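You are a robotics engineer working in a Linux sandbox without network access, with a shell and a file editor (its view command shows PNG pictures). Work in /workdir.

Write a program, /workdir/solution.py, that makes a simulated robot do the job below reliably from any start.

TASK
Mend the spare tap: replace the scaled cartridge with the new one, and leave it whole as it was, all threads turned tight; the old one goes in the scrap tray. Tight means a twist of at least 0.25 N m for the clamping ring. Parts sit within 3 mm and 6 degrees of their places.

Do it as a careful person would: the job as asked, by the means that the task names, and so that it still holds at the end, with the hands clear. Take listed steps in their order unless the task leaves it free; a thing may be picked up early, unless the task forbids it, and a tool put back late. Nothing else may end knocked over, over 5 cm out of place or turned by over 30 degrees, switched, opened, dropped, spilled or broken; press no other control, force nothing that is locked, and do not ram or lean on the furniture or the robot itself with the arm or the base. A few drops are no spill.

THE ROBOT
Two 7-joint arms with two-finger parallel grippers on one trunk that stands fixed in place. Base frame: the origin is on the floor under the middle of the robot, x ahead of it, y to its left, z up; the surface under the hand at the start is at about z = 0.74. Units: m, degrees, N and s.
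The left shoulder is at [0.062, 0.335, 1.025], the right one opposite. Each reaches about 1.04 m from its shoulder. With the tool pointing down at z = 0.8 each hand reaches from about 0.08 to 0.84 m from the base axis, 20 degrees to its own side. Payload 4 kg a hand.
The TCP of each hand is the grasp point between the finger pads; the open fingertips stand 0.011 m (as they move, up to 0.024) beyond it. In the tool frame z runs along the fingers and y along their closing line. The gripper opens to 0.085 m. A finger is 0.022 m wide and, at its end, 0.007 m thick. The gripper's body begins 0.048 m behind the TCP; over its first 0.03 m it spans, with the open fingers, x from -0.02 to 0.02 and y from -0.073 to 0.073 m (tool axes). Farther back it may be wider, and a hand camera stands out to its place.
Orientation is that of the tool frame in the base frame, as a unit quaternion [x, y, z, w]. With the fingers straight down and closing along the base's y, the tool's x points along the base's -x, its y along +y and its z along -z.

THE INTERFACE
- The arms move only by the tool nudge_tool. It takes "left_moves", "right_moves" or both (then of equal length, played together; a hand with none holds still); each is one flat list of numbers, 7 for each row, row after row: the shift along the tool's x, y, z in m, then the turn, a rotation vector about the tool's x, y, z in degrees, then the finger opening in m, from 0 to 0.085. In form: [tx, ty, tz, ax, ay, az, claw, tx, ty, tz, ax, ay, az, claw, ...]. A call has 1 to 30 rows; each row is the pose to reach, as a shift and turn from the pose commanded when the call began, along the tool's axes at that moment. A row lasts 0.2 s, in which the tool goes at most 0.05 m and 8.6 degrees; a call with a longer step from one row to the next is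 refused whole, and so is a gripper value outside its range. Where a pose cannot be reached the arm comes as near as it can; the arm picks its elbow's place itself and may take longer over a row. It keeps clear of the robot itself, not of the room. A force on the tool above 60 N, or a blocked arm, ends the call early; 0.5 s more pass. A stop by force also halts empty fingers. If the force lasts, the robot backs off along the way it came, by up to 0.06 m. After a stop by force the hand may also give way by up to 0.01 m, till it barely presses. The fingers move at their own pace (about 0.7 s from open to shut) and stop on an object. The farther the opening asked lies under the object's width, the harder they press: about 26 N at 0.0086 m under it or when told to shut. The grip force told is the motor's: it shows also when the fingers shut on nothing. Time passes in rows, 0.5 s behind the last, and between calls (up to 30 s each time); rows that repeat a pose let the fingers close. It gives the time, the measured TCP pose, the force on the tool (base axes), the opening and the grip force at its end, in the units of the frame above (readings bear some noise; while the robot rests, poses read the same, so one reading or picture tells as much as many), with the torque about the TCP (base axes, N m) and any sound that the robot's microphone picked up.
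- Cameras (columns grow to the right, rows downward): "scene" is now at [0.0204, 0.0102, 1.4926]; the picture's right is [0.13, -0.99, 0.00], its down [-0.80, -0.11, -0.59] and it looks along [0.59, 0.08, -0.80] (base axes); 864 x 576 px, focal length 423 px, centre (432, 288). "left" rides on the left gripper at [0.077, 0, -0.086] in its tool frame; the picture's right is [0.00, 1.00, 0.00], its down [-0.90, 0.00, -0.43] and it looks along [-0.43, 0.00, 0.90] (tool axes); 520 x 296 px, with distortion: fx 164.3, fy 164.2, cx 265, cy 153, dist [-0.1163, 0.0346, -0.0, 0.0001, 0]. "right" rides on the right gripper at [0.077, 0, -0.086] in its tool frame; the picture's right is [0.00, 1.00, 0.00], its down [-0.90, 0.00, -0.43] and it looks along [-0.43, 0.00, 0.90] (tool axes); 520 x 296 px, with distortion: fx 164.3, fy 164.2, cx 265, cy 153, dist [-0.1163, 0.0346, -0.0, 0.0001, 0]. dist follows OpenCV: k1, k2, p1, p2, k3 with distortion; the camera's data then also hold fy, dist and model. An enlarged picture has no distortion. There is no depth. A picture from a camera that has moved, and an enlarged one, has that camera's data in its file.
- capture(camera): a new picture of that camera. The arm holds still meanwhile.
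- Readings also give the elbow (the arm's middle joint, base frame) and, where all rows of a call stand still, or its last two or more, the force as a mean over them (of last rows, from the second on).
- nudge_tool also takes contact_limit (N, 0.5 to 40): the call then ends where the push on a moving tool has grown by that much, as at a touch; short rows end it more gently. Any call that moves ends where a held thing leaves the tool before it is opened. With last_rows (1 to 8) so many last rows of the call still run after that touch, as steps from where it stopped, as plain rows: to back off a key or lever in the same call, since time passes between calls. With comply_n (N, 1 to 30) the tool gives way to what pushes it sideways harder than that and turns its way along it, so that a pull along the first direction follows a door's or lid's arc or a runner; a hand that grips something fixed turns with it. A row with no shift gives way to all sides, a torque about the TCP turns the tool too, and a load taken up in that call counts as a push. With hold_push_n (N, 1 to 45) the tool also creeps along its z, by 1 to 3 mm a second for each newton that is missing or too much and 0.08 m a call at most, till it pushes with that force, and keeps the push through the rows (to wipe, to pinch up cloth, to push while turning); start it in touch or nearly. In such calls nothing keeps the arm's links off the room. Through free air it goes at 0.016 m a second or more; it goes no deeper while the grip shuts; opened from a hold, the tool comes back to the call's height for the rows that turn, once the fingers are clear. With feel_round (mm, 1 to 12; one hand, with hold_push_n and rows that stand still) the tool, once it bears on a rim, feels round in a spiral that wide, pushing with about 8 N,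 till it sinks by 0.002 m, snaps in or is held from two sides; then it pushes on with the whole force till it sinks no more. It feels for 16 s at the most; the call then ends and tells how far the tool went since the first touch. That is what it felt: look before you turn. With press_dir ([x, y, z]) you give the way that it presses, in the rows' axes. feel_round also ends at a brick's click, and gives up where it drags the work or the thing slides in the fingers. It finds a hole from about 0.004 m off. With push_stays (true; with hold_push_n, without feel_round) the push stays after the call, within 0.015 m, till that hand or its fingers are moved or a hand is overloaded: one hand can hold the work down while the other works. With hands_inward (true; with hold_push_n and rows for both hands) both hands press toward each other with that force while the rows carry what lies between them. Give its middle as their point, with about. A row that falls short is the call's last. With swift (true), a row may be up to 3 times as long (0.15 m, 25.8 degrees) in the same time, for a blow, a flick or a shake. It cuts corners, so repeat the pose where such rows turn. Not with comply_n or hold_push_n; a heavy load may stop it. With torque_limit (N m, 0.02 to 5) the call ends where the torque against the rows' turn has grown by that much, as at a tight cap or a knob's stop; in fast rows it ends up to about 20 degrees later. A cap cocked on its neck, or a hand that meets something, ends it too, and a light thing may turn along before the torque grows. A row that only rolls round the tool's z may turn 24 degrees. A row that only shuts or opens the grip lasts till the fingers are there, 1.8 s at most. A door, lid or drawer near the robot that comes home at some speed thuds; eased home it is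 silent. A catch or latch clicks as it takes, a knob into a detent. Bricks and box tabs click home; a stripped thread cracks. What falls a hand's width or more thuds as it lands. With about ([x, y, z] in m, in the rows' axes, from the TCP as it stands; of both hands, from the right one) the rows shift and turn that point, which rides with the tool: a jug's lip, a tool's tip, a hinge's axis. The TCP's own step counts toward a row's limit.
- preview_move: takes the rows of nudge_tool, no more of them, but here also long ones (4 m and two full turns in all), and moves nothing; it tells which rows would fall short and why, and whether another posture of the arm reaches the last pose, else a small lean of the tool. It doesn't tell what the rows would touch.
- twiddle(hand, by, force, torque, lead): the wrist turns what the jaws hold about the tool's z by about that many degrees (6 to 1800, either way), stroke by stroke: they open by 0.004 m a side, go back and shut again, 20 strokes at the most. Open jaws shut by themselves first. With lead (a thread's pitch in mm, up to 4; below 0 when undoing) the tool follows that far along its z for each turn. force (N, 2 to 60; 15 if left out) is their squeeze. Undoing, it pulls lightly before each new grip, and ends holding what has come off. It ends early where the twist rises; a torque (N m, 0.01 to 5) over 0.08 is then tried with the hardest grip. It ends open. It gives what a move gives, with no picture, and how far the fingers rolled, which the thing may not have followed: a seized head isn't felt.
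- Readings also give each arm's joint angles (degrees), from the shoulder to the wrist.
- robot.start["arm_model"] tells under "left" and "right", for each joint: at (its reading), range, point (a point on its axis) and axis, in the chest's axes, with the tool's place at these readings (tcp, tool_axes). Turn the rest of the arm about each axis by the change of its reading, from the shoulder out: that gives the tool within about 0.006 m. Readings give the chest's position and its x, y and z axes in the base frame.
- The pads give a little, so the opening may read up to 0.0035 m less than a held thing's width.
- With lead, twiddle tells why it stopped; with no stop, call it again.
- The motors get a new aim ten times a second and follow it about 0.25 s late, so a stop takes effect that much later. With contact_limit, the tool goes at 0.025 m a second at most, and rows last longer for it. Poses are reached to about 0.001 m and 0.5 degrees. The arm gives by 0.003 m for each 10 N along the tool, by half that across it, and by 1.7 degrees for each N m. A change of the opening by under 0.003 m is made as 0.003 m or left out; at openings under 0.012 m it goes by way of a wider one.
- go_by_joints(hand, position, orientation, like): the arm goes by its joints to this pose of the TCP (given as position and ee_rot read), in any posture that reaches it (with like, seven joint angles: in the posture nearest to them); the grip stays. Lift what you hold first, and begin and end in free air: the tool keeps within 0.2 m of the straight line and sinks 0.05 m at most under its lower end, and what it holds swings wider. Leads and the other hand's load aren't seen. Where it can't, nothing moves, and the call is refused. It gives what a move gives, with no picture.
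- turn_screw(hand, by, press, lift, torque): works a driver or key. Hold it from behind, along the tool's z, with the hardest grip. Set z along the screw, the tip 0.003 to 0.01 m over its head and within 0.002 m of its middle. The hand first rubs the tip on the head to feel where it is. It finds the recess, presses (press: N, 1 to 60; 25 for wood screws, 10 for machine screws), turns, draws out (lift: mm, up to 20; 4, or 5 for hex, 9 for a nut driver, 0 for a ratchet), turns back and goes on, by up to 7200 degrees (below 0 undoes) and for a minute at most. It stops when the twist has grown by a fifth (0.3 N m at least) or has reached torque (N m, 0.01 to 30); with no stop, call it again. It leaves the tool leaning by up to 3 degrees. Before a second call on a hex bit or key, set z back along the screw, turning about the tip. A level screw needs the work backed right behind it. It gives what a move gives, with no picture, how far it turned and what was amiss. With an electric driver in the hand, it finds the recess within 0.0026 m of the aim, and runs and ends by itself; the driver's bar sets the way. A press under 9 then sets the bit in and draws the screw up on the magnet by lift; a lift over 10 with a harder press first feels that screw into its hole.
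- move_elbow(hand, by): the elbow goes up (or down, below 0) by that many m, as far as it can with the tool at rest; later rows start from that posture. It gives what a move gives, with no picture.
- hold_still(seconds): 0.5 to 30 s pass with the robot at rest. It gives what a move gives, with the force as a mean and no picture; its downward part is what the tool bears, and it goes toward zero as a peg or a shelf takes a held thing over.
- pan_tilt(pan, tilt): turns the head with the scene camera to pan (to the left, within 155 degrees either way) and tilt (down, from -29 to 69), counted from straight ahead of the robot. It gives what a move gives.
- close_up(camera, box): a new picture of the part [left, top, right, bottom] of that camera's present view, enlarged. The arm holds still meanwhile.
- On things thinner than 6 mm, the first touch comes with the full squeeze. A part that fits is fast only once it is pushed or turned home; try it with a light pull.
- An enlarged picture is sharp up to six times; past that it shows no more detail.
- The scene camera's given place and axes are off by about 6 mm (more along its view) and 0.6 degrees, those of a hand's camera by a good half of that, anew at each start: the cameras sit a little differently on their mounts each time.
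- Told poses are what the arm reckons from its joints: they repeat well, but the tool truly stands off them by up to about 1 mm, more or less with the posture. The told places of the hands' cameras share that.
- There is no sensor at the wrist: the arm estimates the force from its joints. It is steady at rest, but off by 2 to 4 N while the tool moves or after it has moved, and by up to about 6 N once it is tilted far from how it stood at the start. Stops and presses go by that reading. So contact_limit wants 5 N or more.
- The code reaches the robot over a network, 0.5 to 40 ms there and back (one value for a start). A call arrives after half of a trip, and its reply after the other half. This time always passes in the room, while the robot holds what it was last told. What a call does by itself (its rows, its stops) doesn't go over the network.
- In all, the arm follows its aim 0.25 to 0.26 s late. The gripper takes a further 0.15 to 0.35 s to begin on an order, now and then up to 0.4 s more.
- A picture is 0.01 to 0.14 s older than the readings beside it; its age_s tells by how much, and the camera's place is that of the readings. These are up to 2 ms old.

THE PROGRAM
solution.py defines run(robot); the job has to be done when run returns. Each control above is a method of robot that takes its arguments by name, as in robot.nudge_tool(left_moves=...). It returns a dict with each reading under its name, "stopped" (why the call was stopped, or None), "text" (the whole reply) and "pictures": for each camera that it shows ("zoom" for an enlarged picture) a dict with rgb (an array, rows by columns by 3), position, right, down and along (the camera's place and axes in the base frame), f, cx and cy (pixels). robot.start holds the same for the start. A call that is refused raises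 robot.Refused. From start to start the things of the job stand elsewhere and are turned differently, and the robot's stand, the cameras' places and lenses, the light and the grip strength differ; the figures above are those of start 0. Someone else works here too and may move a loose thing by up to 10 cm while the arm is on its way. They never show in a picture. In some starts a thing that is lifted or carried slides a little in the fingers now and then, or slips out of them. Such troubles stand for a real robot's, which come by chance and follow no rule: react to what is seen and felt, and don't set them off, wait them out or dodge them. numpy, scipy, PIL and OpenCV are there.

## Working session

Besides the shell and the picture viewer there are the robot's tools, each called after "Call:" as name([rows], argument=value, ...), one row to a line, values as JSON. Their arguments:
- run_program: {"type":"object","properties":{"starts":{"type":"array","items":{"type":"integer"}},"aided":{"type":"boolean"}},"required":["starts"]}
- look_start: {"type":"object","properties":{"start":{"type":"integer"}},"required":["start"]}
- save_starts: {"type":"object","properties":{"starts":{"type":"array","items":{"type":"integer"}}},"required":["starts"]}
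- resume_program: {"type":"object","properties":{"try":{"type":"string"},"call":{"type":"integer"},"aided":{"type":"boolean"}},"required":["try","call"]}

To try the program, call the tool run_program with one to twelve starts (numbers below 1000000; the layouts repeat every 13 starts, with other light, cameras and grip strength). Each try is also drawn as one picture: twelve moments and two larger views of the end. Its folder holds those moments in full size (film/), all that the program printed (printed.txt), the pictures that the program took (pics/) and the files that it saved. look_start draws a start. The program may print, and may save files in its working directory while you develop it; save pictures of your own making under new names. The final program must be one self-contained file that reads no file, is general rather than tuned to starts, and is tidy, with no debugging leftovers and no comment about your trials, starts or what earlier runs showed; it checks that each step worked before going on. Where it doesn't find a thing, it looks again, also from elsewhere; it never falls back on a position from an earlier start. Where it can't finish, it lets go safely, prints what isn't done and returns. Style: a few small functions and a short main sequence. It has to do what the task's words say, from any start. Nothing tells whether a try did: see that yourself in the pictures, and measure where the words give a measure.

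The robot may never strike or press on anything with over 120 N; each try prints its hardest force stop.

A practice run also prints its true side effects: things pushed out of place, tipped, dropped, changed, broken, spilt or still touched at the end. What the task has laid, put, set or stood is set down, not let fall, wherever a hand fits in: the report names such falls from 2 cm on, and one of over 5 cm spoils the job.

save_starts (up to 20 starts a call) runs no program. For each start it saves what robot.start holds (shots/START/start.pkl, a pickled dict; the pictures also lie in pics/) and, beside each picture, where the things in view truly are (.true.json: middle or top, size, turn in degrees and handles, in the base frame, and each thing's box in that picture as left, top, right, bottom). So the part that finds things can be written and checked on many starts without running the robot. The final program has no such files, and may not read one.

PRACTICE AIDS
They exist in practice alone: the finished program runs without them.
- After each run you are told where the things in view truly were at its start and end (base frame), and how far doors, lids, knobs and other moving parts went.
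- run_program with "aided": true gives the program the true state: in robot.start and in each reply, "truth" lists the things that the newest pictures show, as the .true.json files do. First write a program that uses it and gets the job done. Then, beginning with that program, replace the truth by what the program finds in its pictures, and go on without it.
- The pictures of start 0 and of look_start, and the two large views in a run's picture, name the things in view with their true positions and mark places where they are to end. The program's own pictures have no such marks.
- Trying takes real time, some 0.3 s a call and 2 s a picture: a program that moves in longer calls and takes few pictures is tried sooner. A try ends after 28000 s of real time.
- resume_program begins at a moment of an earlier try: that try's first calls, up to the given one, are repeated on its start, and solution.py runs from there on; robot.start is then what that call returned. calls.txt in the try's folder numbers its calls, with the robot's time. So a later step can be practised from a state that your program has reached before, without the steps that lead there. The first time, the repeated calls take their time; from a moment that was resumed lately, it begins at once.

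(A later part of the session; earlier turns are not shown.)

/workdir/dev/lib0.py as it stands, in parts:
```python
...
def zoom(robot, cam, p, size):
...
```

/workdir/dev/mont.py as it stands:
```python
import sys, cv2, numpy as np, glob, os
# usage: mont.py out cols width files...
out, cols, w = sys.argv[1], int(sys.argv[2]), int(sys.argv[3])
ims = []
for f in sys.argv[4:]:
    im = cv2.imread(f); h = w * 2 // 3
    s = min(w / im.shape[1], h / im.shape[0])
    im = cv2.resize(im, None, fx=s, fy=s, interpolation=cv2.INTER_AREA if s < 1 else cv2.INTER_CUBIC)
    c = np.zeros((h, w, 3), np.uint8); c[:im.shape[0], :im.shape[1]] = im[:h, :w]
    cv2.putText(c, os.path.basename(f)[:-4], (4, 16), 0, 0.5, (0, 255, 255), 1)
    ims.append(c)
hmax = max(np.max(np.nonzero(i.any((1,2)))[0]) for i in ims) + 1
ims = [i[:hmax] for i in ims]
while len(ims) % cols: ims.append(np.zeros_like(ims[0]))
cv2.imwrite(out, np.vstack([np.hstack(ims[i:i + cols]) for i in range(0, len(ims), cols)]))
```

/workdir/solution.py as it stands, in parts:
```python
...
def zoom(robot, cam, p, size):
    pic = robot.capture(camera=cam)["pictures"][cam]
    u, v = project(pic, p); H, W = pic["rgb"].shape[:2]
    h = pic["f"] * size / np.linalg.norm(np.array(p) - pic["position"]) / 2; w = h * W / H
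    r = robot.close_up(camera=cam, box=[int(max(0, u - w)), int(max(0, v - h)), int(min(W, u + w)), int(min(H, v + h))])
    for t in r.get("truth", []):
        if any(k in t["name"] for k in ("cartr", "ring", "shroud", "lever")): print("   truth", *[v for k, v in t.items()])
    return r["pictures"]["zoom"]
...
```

View /tmp/a.png

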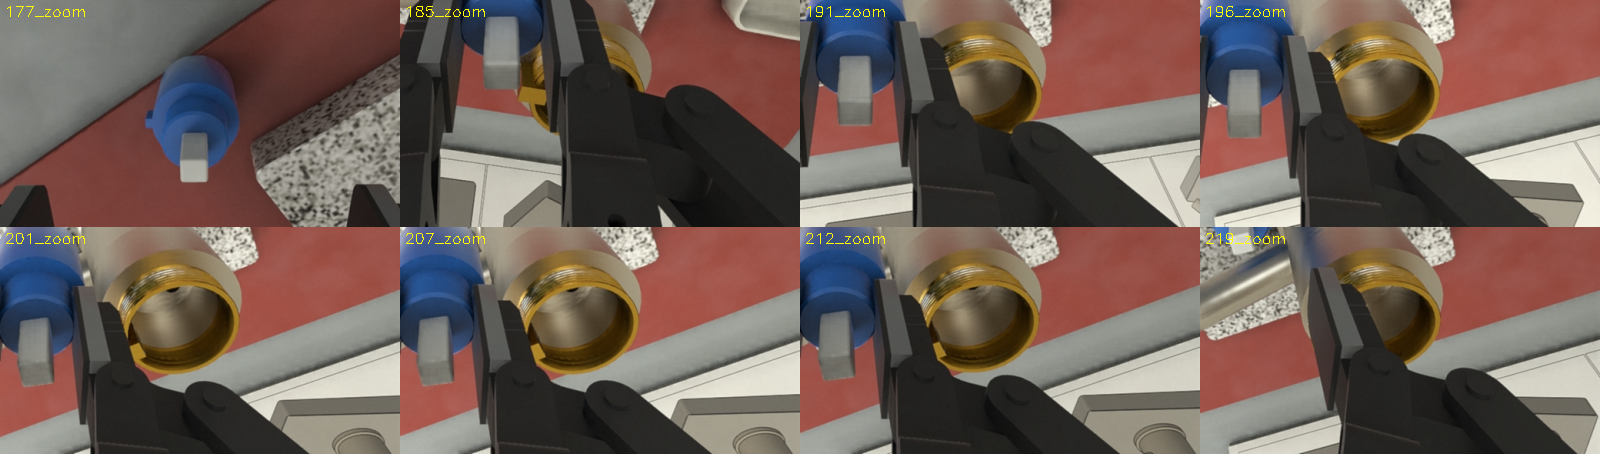

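```bash
cd /workdir; grep -m1 "out of reach" -A0 runs/010_start10/printed.txt | cut -c1-300; cat > dev/lib1.py <<'EOF'
import numpy as np, cv2, pickle
from scipy.spatial.transform import Rotation as Rot
np.set_printoptions(precision=4, suppress=True, linewidth=160)
DOWN = Rot.from_quat([0, 1, 0, 0])
def attitude(yaw, lean=(0, 0)):
    return Rot.from_rotvec([lean[0], lean[1], 0], degrees=True) * Rot.from_euler("z", yaw, degrees=True) * DOWN
class Arm:
    def __init__(s, robot, side, yaw=None):
        s.robot, s.side = robot, side
        s.r = robot.start
        s.claw = 0.085 if s.r[side + "_gripper_force"] < 1 and s.r[side + "_width"] > 0.084 else (0.0 if s.r[side + "_gripper_force"] > 1 else s.r[side + "_width"])
        q7 = s.r[side + "_joint angles"][6]
        s.yaw = (160 - q7) * (1 if side == "left" else -1)
        s.sync()
    pos = property(lambda s: np.array(s.r[s.side + "_position"]))
    rot = property(lambda s: Rot.from_quat(s.r[s.side + "_ee_rot"]))
    force = property(lambda s: np.array(s.r[s.side + "_wrist_force"]))
    torque = property(lambda s: np.array(s.r[s.side + "_wrist_torque"]))
    width = property(lambda s: s.r[s.side + "_width"])
    def angles(s):
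        z = s.rot.apply([0, 0, 1]); ax = np.cross([0, 0, -1], z); n = np.linalg.norm(ax)
        lean = ax / max(n, 1e-9) * np.degrees(np.arctan2(n, -z[2]))
        yaw = (Rot.from_rotvec(lean, degrees=True).inv() * s.rot * DOWN.inv()).as_rotvec(degrees=True)[2]
        return s.yaw + (yaw - s.yaw + 180) % 360 - 180, lean[:2]
    def sync(s):
        s.cp = s.pos; s.yaw, s.lean = s.angles()
    def show(s, tag=""):
        r = s.r; y, l = s.angles()
        extra = [l[:90] for l in r["text"].split("\n") if not l.startswith(("left_", "right_", "chest", "head", "time")) and "joints allow" not in l]
        print(f"[{tag}] t={r['time']} p={s.pos} yaw={y:.1f} l={l.round(1)} F={s.force} T={s.torque} w={s.width} g={r[s.side+'_gripper_force']} q7={r[s.side+'_joint angles'][6]} {extra or ''}")
    def go(s, pos=None, yaw=None, lean=None, claw=None, step=0.04, astep=None, hold=0, tag="go", **kw):
        if claw is not None: s.claw = claw
        pos = s.cp if pos is None else np.array(pos, float)
        yaw = s.yaw if yaw is None else yaw
        lean = s.lean if lean is None else np.array(lean, float)
        pure = np.linalg.norm(pos - s.cp) < 1e-6 and np.linalg.norm(lean - s.lean) < 1e-6
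        astep = astep or (20 if pure else 8)
        while True:
            n = max(1, int(np.ceil(max(np.linalg.norm(pos - s.cp) / step, np.hypot(yaw - s.yaw, np.linalg.norm(lean - s.lean)) / astep))))
            back = attitude(s.yaw, s.lean).inv(); rows = []
            for i in list(range(1, min(n, 30) + 1)) + [n] * min(hold, 30 - n):
                p, y, l = s.cp + (pos - s.cp) * i / n, s.yaw + (yaw - s.yaw) * i / n, s.lean + (lean - s.lean) * i / n
                rows += [*back.apply(p - s.cp), *(back * attitude(y, l)).as_rotvec(degrees=True), s.claw]
            s.r = s.robot.nudge_tool(**{s.side + "_moves": [float(v) for v in rows]}, **kw)
            short = s.r["stopped"] or "out of reach" in s.r["text"] or "hold_push_n" in kw or "comply_n" in kw
            if short:
                s.yaw = (s.yaw + y) / 2; s.sync()
            else: s.cp, s.yaw, s.lean = p, y, l
            if n <= 30 or short: break
        s.show(tag)
    def rel(s, d=(0, 0, 0), turn=0, **kw):
        s.go(s.cp + d, s.yaw + turn, tag="rel", **kw)
    def grip(s, claw):
        s.go(claw=claw, tag=f"grip {claw}")
    def call(s, name, **kw):
        s.r = getattr(s.robot, name)(**kw)
        s.yaw = (160 - s.r[s.side + "_joint angles"][6]) * (1 if s.side == "left" else -1)
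        s.sync(); s.show(name)
EOF
sed -n '/^def truth/,$p' dev/lib0.py >> dev/lib1.py
cat > dev/step.py <<'EOF'
def run(robot):
    T = np.array([0.593, 0.11, 0])
    L = Arm(robot, "left")
    L.go(T + [0, 0, 0.96], lean=(0, 0))
    L.go(yaw=55)
    C = np.array([0.4919, 0.0022, 0])
    L.go(C + [0, 0, 0.96], 55)
    L.go(C + [0, 0, 0.85], claw=0.045)
    L.go(C + [0, 0, 0.8125])
    L.grip(0.0)
    L.go(C + [0, 0, 0.96])
    for dx, dy, yaw in [(0, 0, 40), (0, 0, 15), (0,0,8), (0.003, 0, 0), (0.0015, 0, 0), (0, 0, 0)]:
        print("---", dx, dy, yaw)
        L.go(T + [dx, dy, 0.946], 90 + yaw, (0, 0))
        L.rel([0, 0, -0.046], step=0.003, contact_limit=7)
        zoom(robot, "left", T + [0, 0, 0.88], 0.08)
        if dx or yaw: L.go([*L.cp[:2], 0.95])
    L.rel([0, 0, -0.003], step=0.001)
    L.rel(turn=10, astep=1, torque_limit=0.2)
    L.rel(turn=-20, astep=1, torque_limit=0.2)
    L.grip(0.045)
    zoom(robot, "left", T + [0, 0, 0.88], 0.08)
EOF
cat dev/lib1.py dev/step.py > solution.py
```

```text
[go] t=242.0 p=[0.5558 0.071  0.9527] rv=[ 0.3 -0.1 12.5] F=[ 0.2 -0.3  1. ] T=[-0.01  0.11  0.21] w=0.0247 g=42.4 q7=-175.4 ['left hand out of reach, approached as far as the arm can: row 7 (row 7: joi']
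```

Call:
resume_program(try="009_start10", call=144, aided=true)

```text
start 10: the program ran to its end; ended at 281 s after 42 calls; force stops 0; side effects: none; picture: runs/011_start10/film.png
truly, at the start (base frame, m): new cartridge middle [0.491, 0.001, 0.783], turned -35.0 degrees; domed shroud middle [0.593, 0.11, 0.878], turned 0.0 degrees; mixer lever middle [0.593, 0.077, 0.905], turned 0.0 degrees; tap scrap top [0.558, 0.28, 0.752], turned -90.0 degrees
truly, at the end (base frame, m): new cartridge middle [0.594, 0.108, 0.875], turned -6.0 degrees; clamping ring middle [0.361, 0.061, 0.747], turned 30.0 degrees; domed shroud middle [0.42, 0.15, 0.753], turned 0.0 degrees; mixer lever middle [0.421, 0.268, 0.753], turned 0.0 degrees; scaled cartridge middle [0.557, 0.279, 0.787], turned 0.0 degrees; tap scrap top [0.558, 0.28, 0.752], turned -90.0 degrees; spare tap middle [0.593, 0.076, 0.812], turned 0.0 degrees; red work board middle [0.613, 0.085, 0.744], turned -90.0 degrees; scrap tray middle [0.558, 0.28, 0.76], turned -90.0 degrees; spare tap leaflet middle [0.898, 0.16, 0.873], turned -90.0 degrees
nged by as much as was asked; the ']
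   truth new cartridge [0.594, 0.108, 0.876] [0.035, 0.038, 0.071] 0.0 0 [0.84, 0.911]
   truth clamping ring [0.361, 0.061, 0.747] [0.047, 0.047, 0.015] 30.0 0 [0.74, 0.755]
   truth domed shroud [0.42, 0.15, 0.753] [0.053, 0.053, 0.027] 0.0 0 [0.74, 0.767]
   truth mixer lever [0.421, 0.268, 0.753] [0.044, 0.11, 0.026] 0.0 0 [0.74, 0.766]
   truth scaled cartridge [0.557, 0.28, 0.787] [0.035, 0.038, 0.071] 0.0 0 [0.752, 0.823]
[go] t=269.4 p=[0.5941 0.1095 0.9504] yaw=89.8 l=[-0.3  0. ] F=[-0.4  0.  -3.5] T=[-0.06 -0.03  0.27] w=0.0247 g=43.3 q7=42.4 
--- 0 0 0
[go] t=270.1 p=[0.5943 0.1085 0.9452] yaw=89.8 l=[0.2 0.1] F=[-0.3  0.3 -1.9] T=[-0.09  0.01  0.26] w=0.0247 g=42.6 q7=42.1 
[rel] t=273.9 p=[0.5933 0.1106 0.9046] yaw=90.0 l=[0.6 0.2] F=[-1.5  2.3  1.6] T=[0.01 0.12 0.31] w=0.0247 g=43.3 q7=40.5 ['stopped in row 16 (left hand): the force on the tool changed by as much as was asked; the ']
   truth new cartridge [0.593, 0.108, 0.876] [0.035, 0.038, 0.071] 0.0 1 [0.84, 0.912]
   truth clamping ring [0.361, 0.061, 0.747] [0.047, 0.047, 0.015] 30.0 0 [0.74, 0.755]
   truth domed shroud [0.42, 0.15, 0.753] [0.053, 0.053, 0.027] 0.0 0 [0.74, 0.767]
   truth mixer lever [0.421, 0.268, 0.753] [0.044, 0.11, 0.026] 0.0 0 [0.74, 0.766]
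   truth scaled cartridge [0.557, 0.28, 0.787] [0.035, 0.038, 0.071] 0.0 0 [0.752, 0.823]
[rel] t=275.2 p=[0.5933 0.1107 0.9045] yaw=90.2 l=[0.2 0.2] F=[-3.1  4.4  6.4] T=[0.09 0.17 0.32] w=0.0247 g=42.5 q7=40.5 
[rel] t=276.6 p=[0.5933 0.1107 0.9046] yaw=92.6 l=[0.4 0.4] F=[0.2 0.9 0.2] T=[0.01 0.18 0.28] w=0.0247 g=43.0 q7=38.4 ['stopped in row 4 (left hand): the torque grew by the amount asked; the commanded pose is n']
[rel] t=279.6 p=[0.5943 0.1109 0.9047] yaw=82.1 l=[0.5 0.1] F=[-0.1  0.2  1.4] T=[0.02 0.   0.32] w=0.0247 g=42.6 q7=48.1 ['stopped in row 13 (left hand): the torque grew by the amount asked; the commanded pose is ']
[grip 0.045] t=280.7 p=[0.5943 0.1109 0.9047] yaw=82.1 l=[0.5 0.1] F=[-0.7 -0.4  1.4] T=[0.01 0.01 0.24] w=0.0456 g=0.1 q7=48.1 
   truth new cartridge [0.594, 0.108, 0.875] [0.035, 0.038, 0.071] -6.0 0 [0.84, 0.911]
   truth clamping ring [0.361, 0.061, 0.747] [0.047, 0.047, 0.015] 30.0 0 [0.74, 0.755]
   truth domed shroud [0.42, 0.15, 0.753] [0.053, 0.053, 0.027] 0.0 0 [0.74, 0.767]
   truth mixer lever [0.421, 0.268, 0.753] [0.044, 0.11, 0.026] 0.0 0 [0.74, 0.766]
   truth scaled cartridge [0.557, 0.279, 0.787] [0.035, 0.038, 0.071] 0.0 0 [0.752, 0.823]
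```

```bash
cd /workdir; d=$(ls -d runs/* | tail -1); grep -v -E "truth (scaled|mixer|domed|clamp)" $d/printed.txt | cut -c1-220; tail -3 $d/calls.txt; python3 dev/mont.py /tmp/a.png 4 400 $d/pics/*zoom.png
```

```text
[go] t=232.2 p=[0.5928 0.1108 0.96  ] yaw=269.8 l=[ 0.3 -0.2] F=[1.5 1.3 0. ] T=[-0.33  0.25  0.26] w=0.0851 g=0.0 q7=-84.4 
[go] t=236.3 p=[0.5933 0.1104 0.9608] yaw=55.2 l=[ 0.2 -0.2] F=[-0.3  1.  -0.9] T=[-0.13  0.09  0.21] w=0.0851 g=0.1 q7=72.9 
[go] t=238.4 p=[0.4933 0.003  0.9593] yaw=55.2 l=[ 0.3 -0.1] F=[0.3 0.8 0.6] T=[-0.15  0.04  0.1 ] w=0.0851 g=0.0 q7=55.5 
[go] t=240.3 p=[0.4926 0.0033 0.8498] yaw=55.2 l=[ 0.2 -0.2] F=[ 0.1 -0.9  0.3] T=[0.09 0.12 0.1 ] w=0.0452 g=0.0 q7=49.9 
[go] t=241.1 p=[0.4933 0.0026 0.8125] yaw=55.2 l=[ 0.3 -0.1] F=[ 1.2 -0.8 -0.6] T=[0.1  0.19 0.24] w=0.0452 g=0.0 q7=47.9 
[grip 0.0] t=242.9 p=[0.4934 0.0027 0.8125] yaw=55.2 l=[ 0.2 -0.2] F=[ 1.3 -0.7 -0.3] T=[0.08 0.2  0.25] w=0.0247 g=42.6 q7=47.9 
[go] t=245.0 p=[0.4931 0.0031 0.9584] yaw=55.2 l=[ 0.4 -0.2] F=[-1.5  0.1 -1.6] T=[ 0.03 -0.15  0.23] w=0.0247 g=42.7 q7=55.3 
--- 0 0 40
[go] t=248.2 p=[0.5933 0.1106 0.9461] yaw=129.9 l=[0.3 0. ] F=[-1.1  1.3 -1.9] T=[-0.28 -0.08  0.2 ] w=0.0247 g=43.7 q7=3.8 
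[rel] t=251.5 p=[0.5926 0.1108 0.9123] yaw=129.9 l=[0.2 0.2] F=[-0.5 -0.1  1.7] T=[-0.05  0.17  0.22] w=0.0247 g=42.9 q7=2.7 ['stopped in row 14 (left hand): the force on the tool changed by as much as was asked; the ']
   truth new cartridge [0.595, 0.109, 0.883] [0.035, 0.038, 0.071] 40.0 0 [0.848, 0.919]
[go] t=252.3 p=[0.5937 0.111  0.9502] yaw=129.9 l=[ 0.3 -0.2] F=[ 1.1 -0.6 -1.1] T=[0.13 0.22 0.18] w=0.0247 g=42.8 q7=4.4 
--- 0 0 15
[go] t=253.6 p=[0.594  0.1101 0.9462] yaw=105.5 l=[ 0.2 -0.5] F=[-1.  -0.8 -0.5] T=[ 0.08 -0.04  0.15] w=0.0247 g=42.7 q7=26.0 
[rel] t=256.9 p=[0.5929 0.1108 0.9124] yaw=105.1 l=[ 0.1 -0.1] F=[-3.7  1.8  1.7] T=[0.25 0.19 0.22] w=0.0247 g=43.1 q7=25.4 ['stopped in row 14 (left hand): the force on the tool changed by as much as was asked; the ']
   truth new cartridge [0.594, 0.108, 0.884] [0.035, 0.038, 0.071] 15.0 0 [0.848, 0.919]
[go] t=257.7 p=[0.5936 0.1091 0.9496] yaw=105.1 l=[-0.1 -0.3] F=[ 1.5 -1.2 -2.3] T=[0.13 0.28 0.25] w=0.0247 g=42.9 q7=27.1 
--- 0 0 8
[go] t=258.4 p=[0.5937 0.1088 0.9457] yaw=98.2 l=[-0.1 -0.3] F=[ 1.1 -1.7 -0.5] T=[0.23 0.28 0.31] w=0.0247 g=42.4 q7=33.3 
[rel] t=259.9 p=[0.5939 0.1086 0.9402] yaw=98.3 l=[-0.1 -0.3] F=[ 1.6 -0.9  0.9] T=[0.18 0.27 0.27] w=0.0247 g=42.9 q7=33.1 ['stopped in row 5 (left hand): the force on the tool changed by as much as was asked; the c']
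   truth new cartridge [0.595, 0.106, 0.911] [0.035, 0.038, 0.071] 8.0 0 [0.876, 0.947]
[go] t=260.6 p=[0.5933 0.1084 0.9504] yaw=98.3 l=[-0.1 -0.3] F=[ 0.9 -0.8 -2. ] T=[0.13 0.22 0.21] w=0.0247 g=42.3 q7=33.5 
--- 0.003 0 0
[go] t=261.6 p=[0.5964 0.1104 0.946 ] yaw=89.9 l=[ 0.2 -0. ] F=[ 0.1 -0.3  0.4] T=[0.   0.14 0.12] w=0.0247 g=43.1 q7=41.8 
[rel] t=263.1 p=[0.5962 0.1106 0.9405] yaw=90.0 l=[0.2 0.1] F=[-0.3  0.6  2.2] T=[-0.11  0.01  0.17] w=0.0247 g=42.5 q7=41.6 ['stopped in row 5 (left hand): the force on the tool changed by as much as was asked; the c']
   truth new cartridge [0.596, 0.108, 0.912] [0.035, 0.038, 0.071] 0.0 0 [0.876, 0.947]
[go] t=263.9 p=[0.5957 0.1103 0.9493] yaw=89.9 l=[0.2 0.1] F=[ 0.8 -0.1 -1.1] T=[-0.17  0.19  0.12] w=0.0247 g=42.9 q7=42.0 
--- 0.0015 0 0
[go] t=264.6 p=[0.5944 0.1102 0.9453] yaw=89.8 l=[-0.3  0.2] F=[1.2 0.2 1.4] T=[-0.04  0.23  0.27] w=0.0247 g=42.6 q7=41.7 
[rel] t=268.5 p=[0.5934 0.1108 0.9045] yaw=89.8 l=[-0.2  0.1] F=[-1.2  2.9  0.8] T=[-0.01  0.17  0.22] w=0.0247 g=42.8 q7=40.1 ['stopped in row 16 (left hand): the force on the tool changed by as much as was asked; the '
   truth new cartridge [0.594, 0.108, 0.876] [0.035, 0.038, 0.071] 0.0 0 [0.84, 0.911]
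[go] t=269.4 p=[0.5941 0.1095 0.9504] yaw=89.8 l=[-0.3  0. ] F=[-0.4  0.  -3.5] T=[-0.06 -0.03  0.27] w=0.0247 g=43.3 q7=42.4 
--- 0 0 0
[go] t=270.1 p=[0.5943 0.1085 0.9452] yaw=89.8 l=[0.2 0.1] F=[-0.3  0.3 -1.9] T=[-0.09  0.01  0.26] w=0.0247 g=42.6 q7=42.1 
[rel] t=273.9 p=[0.5933 0.1106 0.9046] yaw=90.0 l=[0.6 0.2] F=[-1.5  2.3  1.6] T=[0.01 0.12 0.31] w=0.0247 g=43.3 q7=40.5 ['stopped in row 16 (left hand): the force on the tool changed by as much as was asked; the ']
   truth new cartridge [0.593, 0.108, 0.876] [0.035, 0.038, 0.071] 0.0 1 [0.84, 0.912]
[rel] t=275.2 p=[0.5933 0.1107 0.9045] yaw=90.2 l=[0.2 0.2] F=[-3.1  4.4  6.4] T=[0.09 0.17 0.32] w=0.0247 g=42.5 q7=40.5 
[rel] t=276.6 p=[0.5933 0.1107 0.9046] yaw=92.6 l=[0.4 0.4] F=[0.2 0.9 0.2] T=[0.01 0.18 0.28] w=0.0247 g=43.0 q7=38.4 ['stopped in row 4 (left hand): the torque grew by the amount asked; the commanded pose is n']
[rel] t=279.6 p=[0.5943 0.1109 0.9047] yaw=82.1 l=[0.5 0.1] F=[-0.1  0.2  1.4] T=[0.02 0.   0.32] w=0.0247 g=42.6 q7=48.1 ['stopped in row 13 (left hand): the torque grew by the amount asked; the commanded pose is ']
[grip 0.045] t=280.7 p=[0.5943 0.1109 0.9047] yaw=82.1 l=[0.5 0.1] F=[-0.7 -0.4  1.4] T=[0.01 0.01 0.24] w=0.0456 g=0.1 q7=48.1 
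   truth new cartridge [0.594, 0.108, 0.875] [0.035, 0.038, 0.071] -6.0 0 [0.84, 0.911]
184 280.7 s nudge_tool
185 280.7 s capture
186 280.7 s close_up
```

View /tmp/a.png

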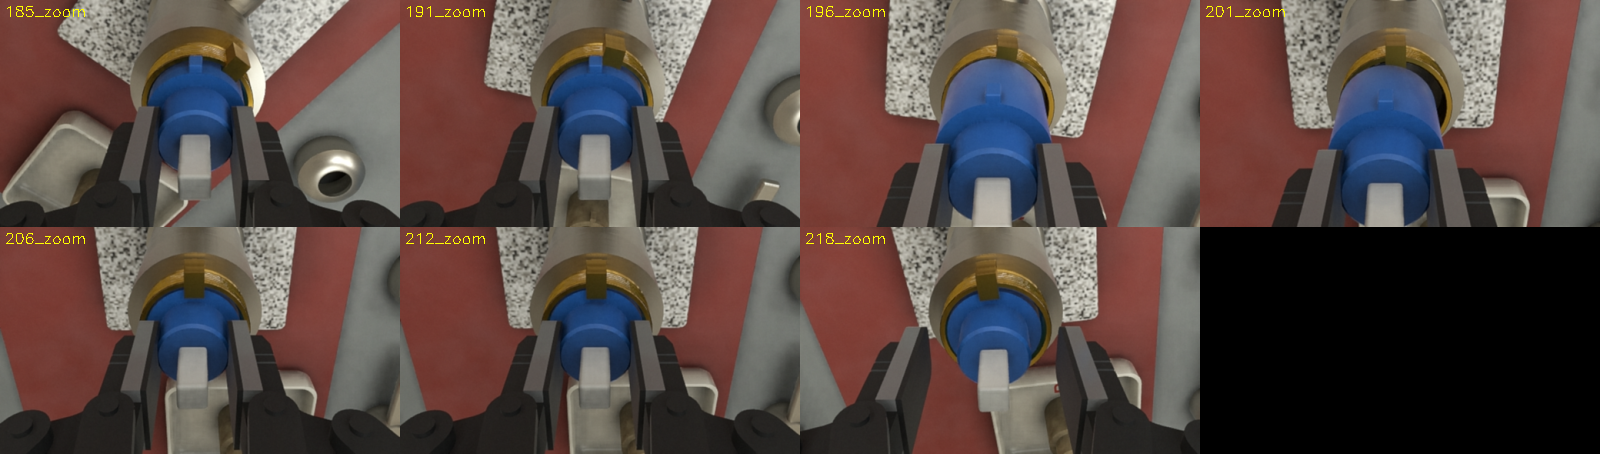

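```bash
cd /workdir; cat > dev/step.py <<'EOF'
def run(robot):
    T = np.array([0.593, 0.11, 0])
    L = Arm(robot, "left")
    L.grip(0.0)
    L.rel(turn=7, astep=1)
    L.grip(0.07)
    L.go(T + [0, 0, 0.96], lean=(0, 0))
    C = np.array([0.361, 0.061, 0])
    L.go(C + [0, 0, 0.96], 90)
    L.go(yaw=270)
    L.go(C + [0, 0, 0.80])
    L.go(C + [0, 0, 0.7655])
    L.grip(0.0)
    L.go(C + [0, 0, 0.95])
    L.go(T + [0, 0, 0.95])
    L.go(T + [0, 0, 0.94])
    zoom(robot, "left", T + [0, 0, 0.91], 0.08)
    L.rel([0, 0, -0.05], step=0.003, contact_limit=6)
    zoom(robot, "left", T + [0, 0, 0.88], 0.08)
    for k in range(5):
        for i in range(3):
            L.rel(turn=-90, astep=12, hold_push_n=5, torque_limit=0.3)
            if L.r["stopped"]: break
        zoom(robot, "left", T + [0, 0, 0.88], 0.08)
        if L.r["stopped"]: break
        L.grip(0.058)
        L.go([*T[:2], L.pos[2]], lean=(0, 0))
        L.go(yaw=270)
        L.grip(0.0)
EOF
cat dev/lib1.py dev/step.py > solution.py
```

```text
(no output)
```

Call:
resume_program(try="011_start10", call=184, aided=true)

```text
start 10: the program ran to its end; ended at 321 s after 29 calls; force stops 0; side effects: none; picture: runs/012_start10/film.png
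truly, at the start (base frame, m): new cartridge middle [0.491, 0.001, 0.783], turned -35.0 degrees; domed shroud middle [0.593, 0.11, 0.878], turned 0.0 degrees; mixer lever middle [0.593, 0.077, 0.905], turned 0.0 degrees; tap scrap top [0.558, 0.28, 0.752], turned -90.0 degrees
truly, at the end (base frame, m): new cartridge middle [0.593, 0.108, 0.875], turned 0.0 degrees; clamping ring middle [0.298, 0.06, 0.747], turned 21.0 degrees; domed shroud middle [0.42, 0.15, 0.753], turned 0.0 degrees; mixer lever middle [0.421, 0.268, 0.753], turned 0.0 degrees; scaled cartridge middle [0.557, 0.28, 0.787], turned 0.0 degrees; tap scrap top [0.558, 0.28, 0.752], turned -90.0 degrees; spare tap middle [0.593, 0.076, 0.812], turned 0.0 degrees; red work board middle [0.613, 0.085, 0.744], turned -90.0 degrees; scrap tray middle [0.558, 0.28, 0.76], turned -90.0 degrees; spare tap leaflet middle [0.898, 0.16, 0.873], turned -90.0 degrees
=-86.3 ['stopped in row 4 (left hand): the force on the tool changed by as much as was asked; the c']
   truth new cartridge [0.594, 0.108, 0.875] [0.035, 0.038, 0.071] 1.0 0 [0.84, 0.911]
   truth clamping ring [0.298, 0.06, 0.747] [0.047, 0.047, 0.015] 21.0 0 [0.74, 0.755]
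   truth domed shroud [0.42, 0.15, 0.753] [0.053, 0.053, 0.027] 0.0 0 [0.74, 0.767]
   truth mixer lever [0.421, 0.268, 0.753] [0.044, 0.11, 0.026] 0.0 0 [0.74, 0.766]
   truth scaled cartridge [0.557, 0.279, 0.787] [0.035, 0.038, 0.071] 0.0 0 [0.752, 0.823]
[rel] t=305.0 p=[0.5933 0.1096 0.9348] yaw=179.9 l=[-0.2 -0.3] F=[1.1 0.  5.5] T=[-0.22  0.34  0.27] w=0.0 g=32.6 q7=-6.2 
[rel] t=307.8 p=[0.5932 0.1098 0.9349] yaw=89.8 l=[-0.2 -0.3] F=[-0.1 -0.2  5. ] T=[-0.04  0.09  0.28] w=0.0 g=34.4 q7=72.7 
[rel] t=310.6 p=[0.5935 0.1096 0.9349] yaw=-0.2 l=[-0.2 -0.2] F=[0.5 0.6 6.2] T=[-0.24  0.21  0.17] w=0.0 g=32.6 q7=151.8 
   truth new cartridge [0.593, 0.108, 0.875] [0.035, 0.038, 0.071] -4.0 0 [0.84, 0.911]
   truth clamping ring [0.298, 0.06, 0.747] [0.047, 0.047, 0.015] 21.0 0 [0.74, 0.755]
   truth domed shroud [0.42, 0.15, 0.753] [0.053, 0.053, 0.027] 0.0 0 [0.74, 0.767]
   truth mixer lever [0.421, 0.268, 0.753] [0.044, 0.11, 0.026] 0.0 0 [0.74, 0.766]
   truth scaled cartridge [0.557, 0.28, 0.787] [0.035, 0.038, 0.071] 0.0 0 [0.752, 0.823]
[grip 0.058] t=313.0 p=[0.5933 0.1099 0.9352] yaw=-0.2 l=[-0.2 -0.2] F=[ 1.   0.5 -0.2] T=[-0.18  0.28  0.15] w=0.0585 g=0.1 q7=151.8 
[go] t=313.7 p=[0.5922 0.1107 0.9325] yaw=0.2 l=[0.1 0.3] F=[0.9 0.8 0.1] T=[-0.14  0.16  0.14] w=0.0585 g=0.1 q7=151.4 
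[go] t=318.6 p=[0.5923 0.1107 0.9321] yaw=270.4 l=[0.2 0. ] F=[ 0.8  0.3 -1.2] T=[-0.05  0.16  0.25] w=0.0585 g=0.0 q7=-79.9 
[grip 0.0] t=320.3 p=[0.5925 0.1106 0.9345] yaw=270.5 l=[ 0.1 -0.1] F=[0.6 0.3 3. ] T=[-0.09  0.12  0.19] w=0.0 g=32.7 q7=-80.0 
[rel] t=321.4 p=[0.5927 0.1104 0.9346] yaw=258.7 l=[-0.1  0.1] F=[ 0.3 -0.9 -0.1] T=[0.1  0.14 0.14] w=0.0 g=32.3 q7=-69.4 ['stopped in row 2 (left hand): the held thing left the tool; the commanded pose is now the ']
   truth new cartridge [0.593, 0.108, 0.875] [0.035, 0.038, 0.071] 0.0 0 [0.84, 0.911]
   truth clamping ring [0.298, 0.06, 0.747] [0.047, 0.047, 0.015] 21.0 0 [0.74, 0.755]
   truth domed shroud [0.42, 0.15, 0.753] [0.053, 0.053, 0.027] 0.0 0 [0.74, 0.767]
   truth mixer lever [0.421, 0.268, 0.753] [0.044, 0.11, 0.026] 0.0 0 [0.74, 0.766]
   truth scaled cartridge [0.557, 0.28, 0.787] [0.035, 0.038, 0.071] 0.0 0 [0.752, 0.823]
```

```bash
cd /workdir; d=$(ls -d runs/* | tail -1); grep -v -E "truth (scaled|mixer|domed)" $d/printed.txt | cut -c1-250; tail -3 $d/calls.txt; python3 dev/mont.py /tmp/a.png 4 400 $d/pics/*zoom.png
```

```text
[grip 0.0] t=282.0 p=[0.5939 0.1109 0.9047] yaw=82.1 l=[0.4 0.2] F=[-1.  -0.2  1.4] T=[0.04 0.05 0.27] w=0.0247 g=42.7 q7=48.1 
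[rel] t=283.9 p=[0.5936 0.1109 0.9047] yaw=89.0 l=[0.4 0.2] F=[-0.1  0.2  0. ] T=[-0.08  0.07  0.24] w=0.0247 g=42.6 q7=41.9 
[grip 0.07] t=285.2 p=[0.5936 0.111  0.9047] yaw=89.0 l=[0.4 0.2] F=[0.1 0.2 0. ] T=[-0.07  0.08  0.25] w=0.0699 g=0.0 q7=41.9 
[go] t=286.3 p=[0.5928 0.1099 0.9604] yaw=89.1 l=[-0.2  0. ] F=[-0.9  0.2 -1.5] T=[-0.08 -0.07  0.22] w=0.0699 g=0.1 q7=44.4 
[go] t=288.7 p=[0.3621 0.0609 0.9597] yaw=90.2 l=[0. 0.] F=[ 0.6  0.8 -0.1] T=[-0.03  0.16  0.23] w=0.0699 g=0.1 q7=17.8 
[go] t=292.3 p=[0.362  0.061  0.9596] yaw=270.1 l=[ 0.1 -0.2] F=[-0.6 -1.5  0.5] T=[ 0.22 -0.02  0.26] w=0.0699 g=0.0 q7=-99.5 
[go] t=294.4 p=[0.3615 0.0605 0.7998] yaw=270.1 l=[ 0.1 -0.2] F=[ 0.7 -0.1 -0.9] T=[0.12 0.06 0.29] w=0.0699 g=0.1 q7=-84.7 
[go] t=295.1 p=[0.3616 0.0608 0.7653] yaw=270.1 l=[ 0.2 -0.1] F=[ 0.4 -0.1  1.4] T=[0.11 0.19 0.31] w=0.0699 g=0.2 q7=-81.1 
[grip 0.0] t=296.9 p=[0.3616 0.061  0.7656] yaw=270.1 l=[ 0.2 -0.2] F=[0.4 0.1 1.4] T=[0.1  0.16 0.27] w=0.0479 g=42.2 q7=-81.0 
[go] t=298.3 p=[0.3607 0.0598 0.9243] yaw=270.1 l=[ 0.  -0.2] F=[ 0.2  0.4 -0.8] T=[-0.01  0.11  0.26] w=0.0186 g=2.1 q7=-96.8 ['stopped in row 5 (left hand): the held thing left the tool; the commanded pose is now the ']
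[go] t=300.0 p=[0.5934 0.1098 0.9491] yaw=270.2 l=[0.1 0.1] F=[-0.2 -0.3 -0.7] T=[ 0.05 -0.05  0.23] w=0.0 g=35.3 q7=-87.0 
[go] t=300.7 p=[0.5927 0.1106 0.9395] yaw=270.2 l=[ 0.1 -0.1] F=[ 0.3 -0.6  1.7] T=[-0.01  0.15  0.23] w=0.0 g=34.4 q7=-86.5 
   truth new cartridge [0.594, 0.108, 0.875] [0.035, 0.038, 0.071] 1.0 0 [0.84, 0.911]
   truth clamping ring [0.298, 0.06, 0.747] [0.047, 0.047, 0.015] 21.0 0 [0.74, 0.755]
[rel] t=302.1 p=[0.5929 0.1104 0.9346] yaw=270.2 l=[-0.1 -0.1] F=[-0.3 -0.7  2.7] T=[0.07 0.17 0.25] w=0.0 g=34.4 q7=-86.3 ['stopped in row 4 (left hand): the force on the tool changed by as much as was asked; the c']
   truth new cartridge [0.594, 0.108, 0.875] [0.035, 0.038, 0.071] 1.0 0 [0.84, 0.911]
   truth clamping ring [0.298, 0.06, 0.747] [0.047, 0.047, 0.015] 21.0 0 [0.74, 0.755]
[rel] t=305.0 p=[0.5933 0.1096 0.9348] yaw=179.9 l=[-0.2 -0.3] F=[1.1 0.  5.5] T=[-0.22  0.34  0.27] w=0.0 g=32.6 q7=-6.2 
[rel] t=307.8 p=[0.5932 0.1098 0.9349] yaw=89.8 l=[-0.2 -0.3] F=[-0.1 -0.2  5. ] T=[-0.04  0.09  0.28] w=0.0 g=34.4 q7=72.7 
[rel] t=310.6 p=[0.5935 0.1096 0.9349] yaw=-0.2 l=[-0.2 -0.2] F=[0.5 0.6 6.2] T=[-0.24  0.21  0.17] w=0.0 g=32.6 q7=151.8 
   truth new cartridge [0.593, 0.108, 0.875] [0.035, 0.038, 0.071] -4.0 0 [0.84, 0.911]
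   truth clamping ring [0.298, 0.06, 0.747] [0.047, 0.047, 0.015] 21.0 0 [0.74, 0.755]
[grip 0.058] t=313.0 p=[0.5933 0.1099 0.9352] yaw=-0.2 l=[-0.2 -0.2] F=[ 1.   0.5 -0.2] T=[-0.18  0.28  0.15] w=0.0585 g=0.1 q7=151.8 
[go] t=313.7 p=[0.5922 0.1107 0.9325] yaw=0.2 l=[0.1 0.3] F=[0.9 0.8 0.1] T=[-0.14  0.16  0.14] w=0.0585 g=0.1 q7=151.4 
[go] t=318.6 p=[0.5923 0.1107 0.9321] yaw=270.4 l=[0.2 0. ] F=[ 0.8  0.3 -1.2] T=[-0.05  0.16  0.25] w=0.0585 g=0.0 q7=-79.9 
[grip 0.0] t=320.3 p=[0.5925 0.1106 0.9345] yaw=270.5 l=[ 0.1 -0.1] F=[0.6 0.3 3. ] T=[-0.09  0.12  0.19] w=0.0 g=32.7 q7=-80.0 
[rel] t=321.4 p=[0.5927 0.1104 0.9346] yaw=258.7 l=[-0.1  0.1] F=[ 0.3 -0.9 -0.1] T=[0.1  0.14 0.14] w=0.0 g=32.3 q7=-69.4 ['stopped in row 2 (left hand): the held thing left the tool; the commanded pose is now the ']
   truth new cartridge [0.593, 0.108, 0.875] [0.035, 0.038, 0.071] 0.0 0 [0.84, 0.911]
   truth clamping ring [0.298, 0.06, 0.747] [0.047, 0.047, 0.015] 21.0 0 [0.74, 0.755]
211 321.4 s nudge_tool
212 321.4 s capture
213 321.4 s close_up
```

```bash
cd /workdir; sed -i 's/if any(k in t\["name"\] for k in ("cartr", "ring", "shroud", "lever"))/if any(k in t["name"] for k in WATCH)/' dev/lib1.py; cat > dev/step.py <<'EOF'
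WATCH = ["ring", "new"]
def run(robot):
    T = np.array([0.593, 0.11, 0])
    L = Arm(robot, "left")
    L.go(T + [0, 0, 0.96], lean=(0, 0), claw=0.07)
    C = np.array([0.298, 0.06, 0])
    L.go(C + [0, 0, 0.96], 270)
    L.go(C + [0, 0, 0.80])
    L.go(C + [0, 0, 0.7655])
    L.grip(0.0)
    L.go(C + [0, 0, 0.775])
    L.go(T + [-0.17, 0, 0.775])
    L.go(T + [-0.17, 0, 0.95])
    L.go(T + [0, 0, 0.95])
    if L.width < 0.04: return
    L.go(T + [0, 0, 0.94])
    zoom(robot, "left", T + [0, 0, 0.91], 0.08)
    L.rel([0, 0, -0.05], step=0.003, contact_limit=6)
    zoom(robot, "left", T + [0, 0, 0.88], 0.08)
    for k in range(5):
        for i in range(3):
            L.rel(turn=-90, astep=12, hold_push_n=5, torque_limit=0.3)
            if L.r["stopped"]: break
        zoom(robot, "left", T + [0, 0, 0.88], 0.08)
        if L.r["stopped"]: break
        L.grip(0.058)
        L.go([*T[:2], L.pos[2]], lean=(0, 0))
        L.go(yaw=270)
        L.grip(0.0)
EOF
cat dev/lib1.py dev/step.py > solution.py
```

```text
(no output)
```

Call:
resume_program(try="012_start10", call=211, aided=true)

```text
start 10: the program ran to its end; ended at 339 s after 9 calls; force stops 0; side effects: none; picture: runs/013_start10/film.png
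truly, at the start (base frame, m): new cartridge middle [0.491, 0.001, 0.783], turned -35.0 degrees; domed shroud middle [0.593, 0.11, 0.878], turned 0.0 degrees; mixer lever middle [0.593, 0.077, 0.905], turned 0.0 degrees; tap scrap top [0.558, 0.28, 0.752], turned -90.0 degrees
truly, at the end (base frame, m): new cartridge middle [0.589, 0.111, 0.875], turned 2.0 degrees; clamping ring middle [0.59, 0.112, 0.877], turned 23.0 degrees; domed shroud middle [0.421, 0.151, 0.753], turned 1.0 degrees; mixer lever middle [0.421, 0.268, 0.753], turned 0.0 degrees; scaled cartridge middle [0.557, 0.28, 0.787], turned 0.0 degrees; tap scrap top [0.558, 0.28, 0.752], turned -90.0 degrees; spare tap middle [0.591, 0.079, 0.812], turned 2.0 degrees; red work board middle [0.613, 0.085, 0.744], turned -90.0 degrees; scrap tray middle [0.558, 0.28, 0.76], turned -90.0 degrees; spare tap leaflet middle [0.898, 0.16, 0.873], turned -90.0 degrees
[go] t=326.8 p=[0.5925 0.1118 0.9548] yaw=180.3 l=[0.1 0.3] F=[ 0.9 -0.2  0.6] T=[0.   0.08 0.29] w=0.0703 g=0.0 q7=-7.9 
[go] t=329.7 p=[0.2968 0.0622 0.9567] yaw=269.9 l=[0.1 0.4] F=[ 3.2  0.5 -0.5] T=[-0.15  0.46  0.03] w=0.0703 g=0.1 q7=-113.7 
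[go] t=331.8 p=[0.2969 0.0623 0.7974] yaw=269.9 l=[0.  0.5] F=[-0.8  0.   0.1] T=[-0.1   0.    0.17] w=0.0703 g=0.0 q7=-92.8 
[go] t=332.5 p=[0.2953 0.0623 0.7629] yaw=269.8 l=[0.2 0.6] F=[ 0.5 -0.9  0.2] T=[0.13 0.13 0.32] w=0.0703 g=0.1 q7=-87.8 
[grip 0.0] t=334.0 p=[0.2958 0.0621 0.7638] yaw=269.8 l=[0.1 0.6] F=[ 0.6 -0.5 -0.5] T=[-0.09  0.31  0.22] w=0.0 g=33.1 q7=-87.9 
[go] t=334.7 p=[0.2958 0.0623 0.773 ] yaw=269.8 l=[0.1 0.4] F=[ 0.4  0.2 -2.6] T=[-0.04  0.12  0.26] w=0.0 g=33.2 q7=-89.3 
[go] t=336.0 p=[0.4206 0.1128 0.7715] yaw=269.8 l=[0.1 0.7] F=[-0.3  0.   0.2] T=[-0.18  0.03  0.19] w=0.0 g=32.6 q7=-78.3 
[go] t=337.5 p=[0.4224 0.1115 0.9473] yaw=269.9 l=[0.  0.3] F=[ 2.9  0.6 -2.1] T=[-0.07  0.49  0.18] w=0.0 g=32.9 q7=-93.4 
[go] t=339.2 p=[0.5922 0.1123 0.945 ] yaw=269.8 l=[0.2 0.6] F=[-0.2 -0.6 -0.5] T=[0.04 0.12 0.19] w=0.0 g=32.6 q7=-89.1
```

```bash
cd /workdir; d=$(ls -d runs/* | tail -1); cut -c1-250 $d/printed.txt | grep -v "truth new"; tail -3 $d/calls.txt; python3 dev/mont.py /tmp/a.png 4 400 $d/pics/*zoom.png
```

```text
[go] t=326.8 p=[0.5925 0.1118 0.9548] yaw=180.3 l=[0.1 0.3] F=[ 0.9 -0.2  0.6] T=[0.   0.08 0.29] w=0.0703 g=0.0 q7=-7.9 
[go] t=329.7 p=[0.2968 0.0622 0.9567] yaw=269.9 l=[0.1 0.4] F=[ 3.2  0.5 -0.5] T=[-0.15  0.46  0.03] w=0.0703 g=0.1 q7=-113.7 
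[go] t=331.8 p=[0.2969 0.0623 0.7974] yaw=269.9 l=[0.  0.5] F=[-0.8  0.   0.1] T=[-0.1   0.    0.17] w=0.0703 g=0.0 q7=-92.8 
[go] t=332.5 p=[0.2953 0.0623 0.7629] yaw=269.8 l=[0.2 0.6] F=[ 0.5 -0.9  0.2] T=[0.13 0.13 0.32] w=0.0703 g=0.1 q7=-87.8 
[grip 0.0] t=334.0 p=[0.2958 0.0621 0.7638] yaw=269.8 l=[0.1 0.6] F=[ 0.6 -0.5 -0.5] T=[-0.09  0.31  0.22] w=0.0 g=33.1 q7=-87.9 
[go] t=334.7 p=[0.2958 0.0623 0.773 ] yaw=269.8 l=[0.1 0.4] F=[ 0.4  0.2 -2.6] T=[-0.04  0.12  0.26] w=0.0 g=33.2 q7=-89.3 
[go] t=336.0 p=[0.4206 0.1128 0.7715] yaw=269.8 l=[0.1 0.7] F=[-0.3  0.   0.2] T=[-0.18  0.03  0.19] w=0.0 g=32.6 q7=-78.3 
[go] t=337.5 p=[0.4224 0.1115 0.9473] yaw=269.9 l=[0.  0.3] F=[ 2.9  0.6 -2.1] T=[-0.07  0.49  0.18] w=0.0 g=32.9 q7=-93.4 
[go] t=339.2 p=[0.5922 0.1123 0.945 ] yaw=269.8 l=[0.2 0.6] F=[-0.2 -0.6 -0.5] T=[0.04 0.12 0.19] w=0.0 g=32.6 q7=-89.1 
218 336.0 s nudge_tool
219 337.5 s nudge_tool
220 339.2 s nudge_tool[ WARN:0@0.007] global loadsave.cpp:275 findDecoder imread_('runs/013_start10/pics/*zoom.png'): can't open/read file: check file path/integrity
Traceback (most recent call last):
  File "/workdir/dev/mont.py", line 7, in <module>
    s = min(w / im.shape[1], h / im.shape[0])
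                ^^^^^^^^
AttributeError: 'NoneType' object has no attribute 'shape'
```

```bash
cd /workdir; cat > dev/step.py <<'EOF'
WATCH = ["ring", "new", "shroud", "lever"]
def run(robot):
    T = np.array([0.590, 0.1122, 0])
    L = Arm(robot, "left")
    L.show("start")
    L.grip(0.058)
    zoom(robot, "left", T + [0, 0, 0.88], 0.08)
    L.go([*T[:2], 0.893], lean=(0, 0))
    for k in range(5):
        L.go(yaw=300)
        L.grip(0.0)
        for i in range(2):
            L.rel([0, 0, -0.0006], turn=-150, astep=8, torque_limit=0.3)
            if L.r["stopped"]: break
        zoom(robot, "left", T + [0, 0, 0.88], 0.08)
        if L.r["stopped"]: break
        L.grip(0.058)
        L.go([*T[:2], L.cp[2]], lean=(0, 0))
    for i in range(4):
        L.rel(turn=-1, hold=2)
    L.grip(0.058)
    L.go(hold=3)
    zoom(robot, "left", T + [0, 0, 0.88], 0.08)
EOF
cat dev/lib1.py dev/step.py > solution.py
```

```text
(no output)
```

Call:
resume_program(try="012_start10", call=211, aided=true)

```text
start 10: the program ran to its end; ended at 384 s after 34 calls; force stops 0; side effects: none; picture: runs/014_start10/film.png
truly, at the start (base frame, m): new cartridge middle [0.491, 0.001, 0.783], turned -35.0 degrees; domed shroud middle [0.593, 0.11, 0.878], turned 0.0 degrees; mixer lever middle [0.593, 0.077, 0.905], turned 0.0 degrees; tap scrap top [0.558, 0.28, 0.752], turned -90.0 degrees
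truly, at the end (base frame, m): new cartridge middle [0.59, 0.111, 0.875], turned 0.0 degrees; clamping ring middle [0.59, 0.112, 0.874], turned -109.0 degrees; domed shroud middle [0.42, 0.15, 0.753], turned 0.0 degrees; mixer lever middle [0.421, 0.268, 0.753], turned 0.0 degrees; scaled cartridge middle [0.556, 0.281, 0.787], turned 0.0 degrees; tap scrap top [0.556, 0.281, 0.752], turned -90.0 degrees; spare tap middle [0.59, 0.078, 0.812], turned 0.0 degrees; red work board middle [0.611, 0.086, 0.744], turned -90.0 degrees; scrap tray middle [0.556, 0.281, 0.76], turned -90.0 degrees; spare tap leaflet middle [0.898, 0.16, 0.873], turned -90.0 degrees
82]
   truth domed shroud [0.42, 0.15, 0.753] [0.053, 0.053, 0.027] 0.0 0 [0.74, 0.767]
   truth mixer lever [0.421, 0.268, 0.753] [0.044, 0.11, 0.026] 0.0 0 [0.74, 0.766]
[grip 0.058] t=361.3 p=[0.589  0.1132 0.8867] yaw=-0.1 l=[-0.2  0.5] F=[ 0.5 -0.4 -1.3] T=[0.   0.12 0.17] w=0.0581 g=0.1 q7=163.7 
[go] t=362.1 p=[0.589  0.1133 0.8865] yaw=-0.1 l=[-0.2  0.5] F=[ 0.5 -0.3 -1.2] T=[-0.01  0.13  0.17] w=0.0581 g=0.0 q7=163.7 
[go] t=367.5 p=[0.5894 0.1137 0.8859] yaw=300.0 l=[0.  0.3] F=[ 0.   0.9 -1.1] T=[-0.15  0.14  0.28] w=0.0581 g=0.0 q7=-104.9 
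[grip 0.0] t=369.3 p=[0.5891 0.1133 0.8862] yaw=300.0 l=[-0.1  0.2] F=[ 1.9  0.8 -1.4] T=[-0.23  0.63  0.24] w=0.0475 g=41.8 q7=-104.8 
[rel] t=373.6 p=[0.5913 0.1106 0.8856] yaw=149.6 l=[-0.  -0.1] F=[ 6.1 -2.5 -1.2] T=[-0.07 -0.14  0.31] w=0.0475 g=40.7 q7=33.1 
[rel] t=377.5 p=[0.5887 0.1108 0.8854] yaw=26.3 l=[-0.2  0.3] F=[ 0.9  0.5 -1.3] T=[-0.17  0.04 -0.15] w=0.0471 g=40.9 q7=141.1 ['stopped in row 17 (left hand): the torque grew by the amount asked; the commanded pose is ']
   truth new cartridge [0.59, 0.111, 0.875] [0.035, 0.038, 0.071] 0.0 0 [0.84, 0.911]
   truth clamping ring [0.59, 0.112, 0.874] [0.047, 0.047, 0.015] -108.0 0 [0.866, 0.881]
   truth domed shroud [0.42, 0.15, 0.753] [0.053, 0.053, 0.027] 0.0 0 [0.74, 0.767]
   truth mixer lever [0.421, 0.268, 0.753] [0.044, 0.11, 0.026] 0.0 0 [0.74, 0.766]
[rel] t=378.7 p=[0.5887 0.1108 0.8853] yaw=26.6 l=[-0.2  0.3] F=[ 0.3  0.7 -1.5] T=[-0.6  -0.11  0.04] w=0.0471 g=40.6 q7=140.9 
[rel] t=379.8 p=[0.5888 0.1109 0.8853] yaw=26.1 l=[-0.1  0.4] F=[-0.8  0.8 -0.1] T=[-0.35 -0.04  0.84] w=0.0471 g=41.4 q7=141.3 
[rel] t=380.9 p=[0.5889 0.1109 0.8853] yaw=25.3 l=[-0.1  0.3] F=[ 0.  -0.5  0.3] T=[0.3  0.24 1.05] w=0.0471 g=40.8 q7=142.0 
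[rel] t=382.0 p=[0.5889 0.111  0.8853] yaw=24.3 l=[0.1 0.2] F=[ 0.9 -0.6 -0.8] T=[0.48 0.32 0.76] w=0.0471 g=41.0 q7=142.7 
[grip 0.058] t=383.1 p=[0.589  0.1109 0.8855] yaw=23.3 l=[0.1 0.2] F=[-0.1  0.4 -1. ] T=[-0.11  0.    0.29] w=0.0585 g=0.1 q7=143.6 
[go] t=384.4 p=[0.589  0.111  0.8853] yaw=23.3 l=[0.1 0.2] F=[ 0.   0.3 -1.1] T=[-0.09  0.02  0.29] w=0.0585 g=0.1 q7=143.6 
   truth new cartridge [0.59, 0.111, 0.875] [0.035, 0.038, 0.071] 0.0 0 [0.84, 0.911]
   truth clamping ring [0.59, 0.112, 0.874] [0.047, 0.047, 0.015] -109.0 0 [0.866, 0.881]
   truth domed shroud [0.42, 0.15, 0.753] [0.053, 0.053, 0.027] 0.0 0 [0.74, 0.767]
   truth mixer lever [0.421, 0.268, 0.753] [0.044, 0.11, 0.026] 0.0 0 [0.74, 0.766]
```

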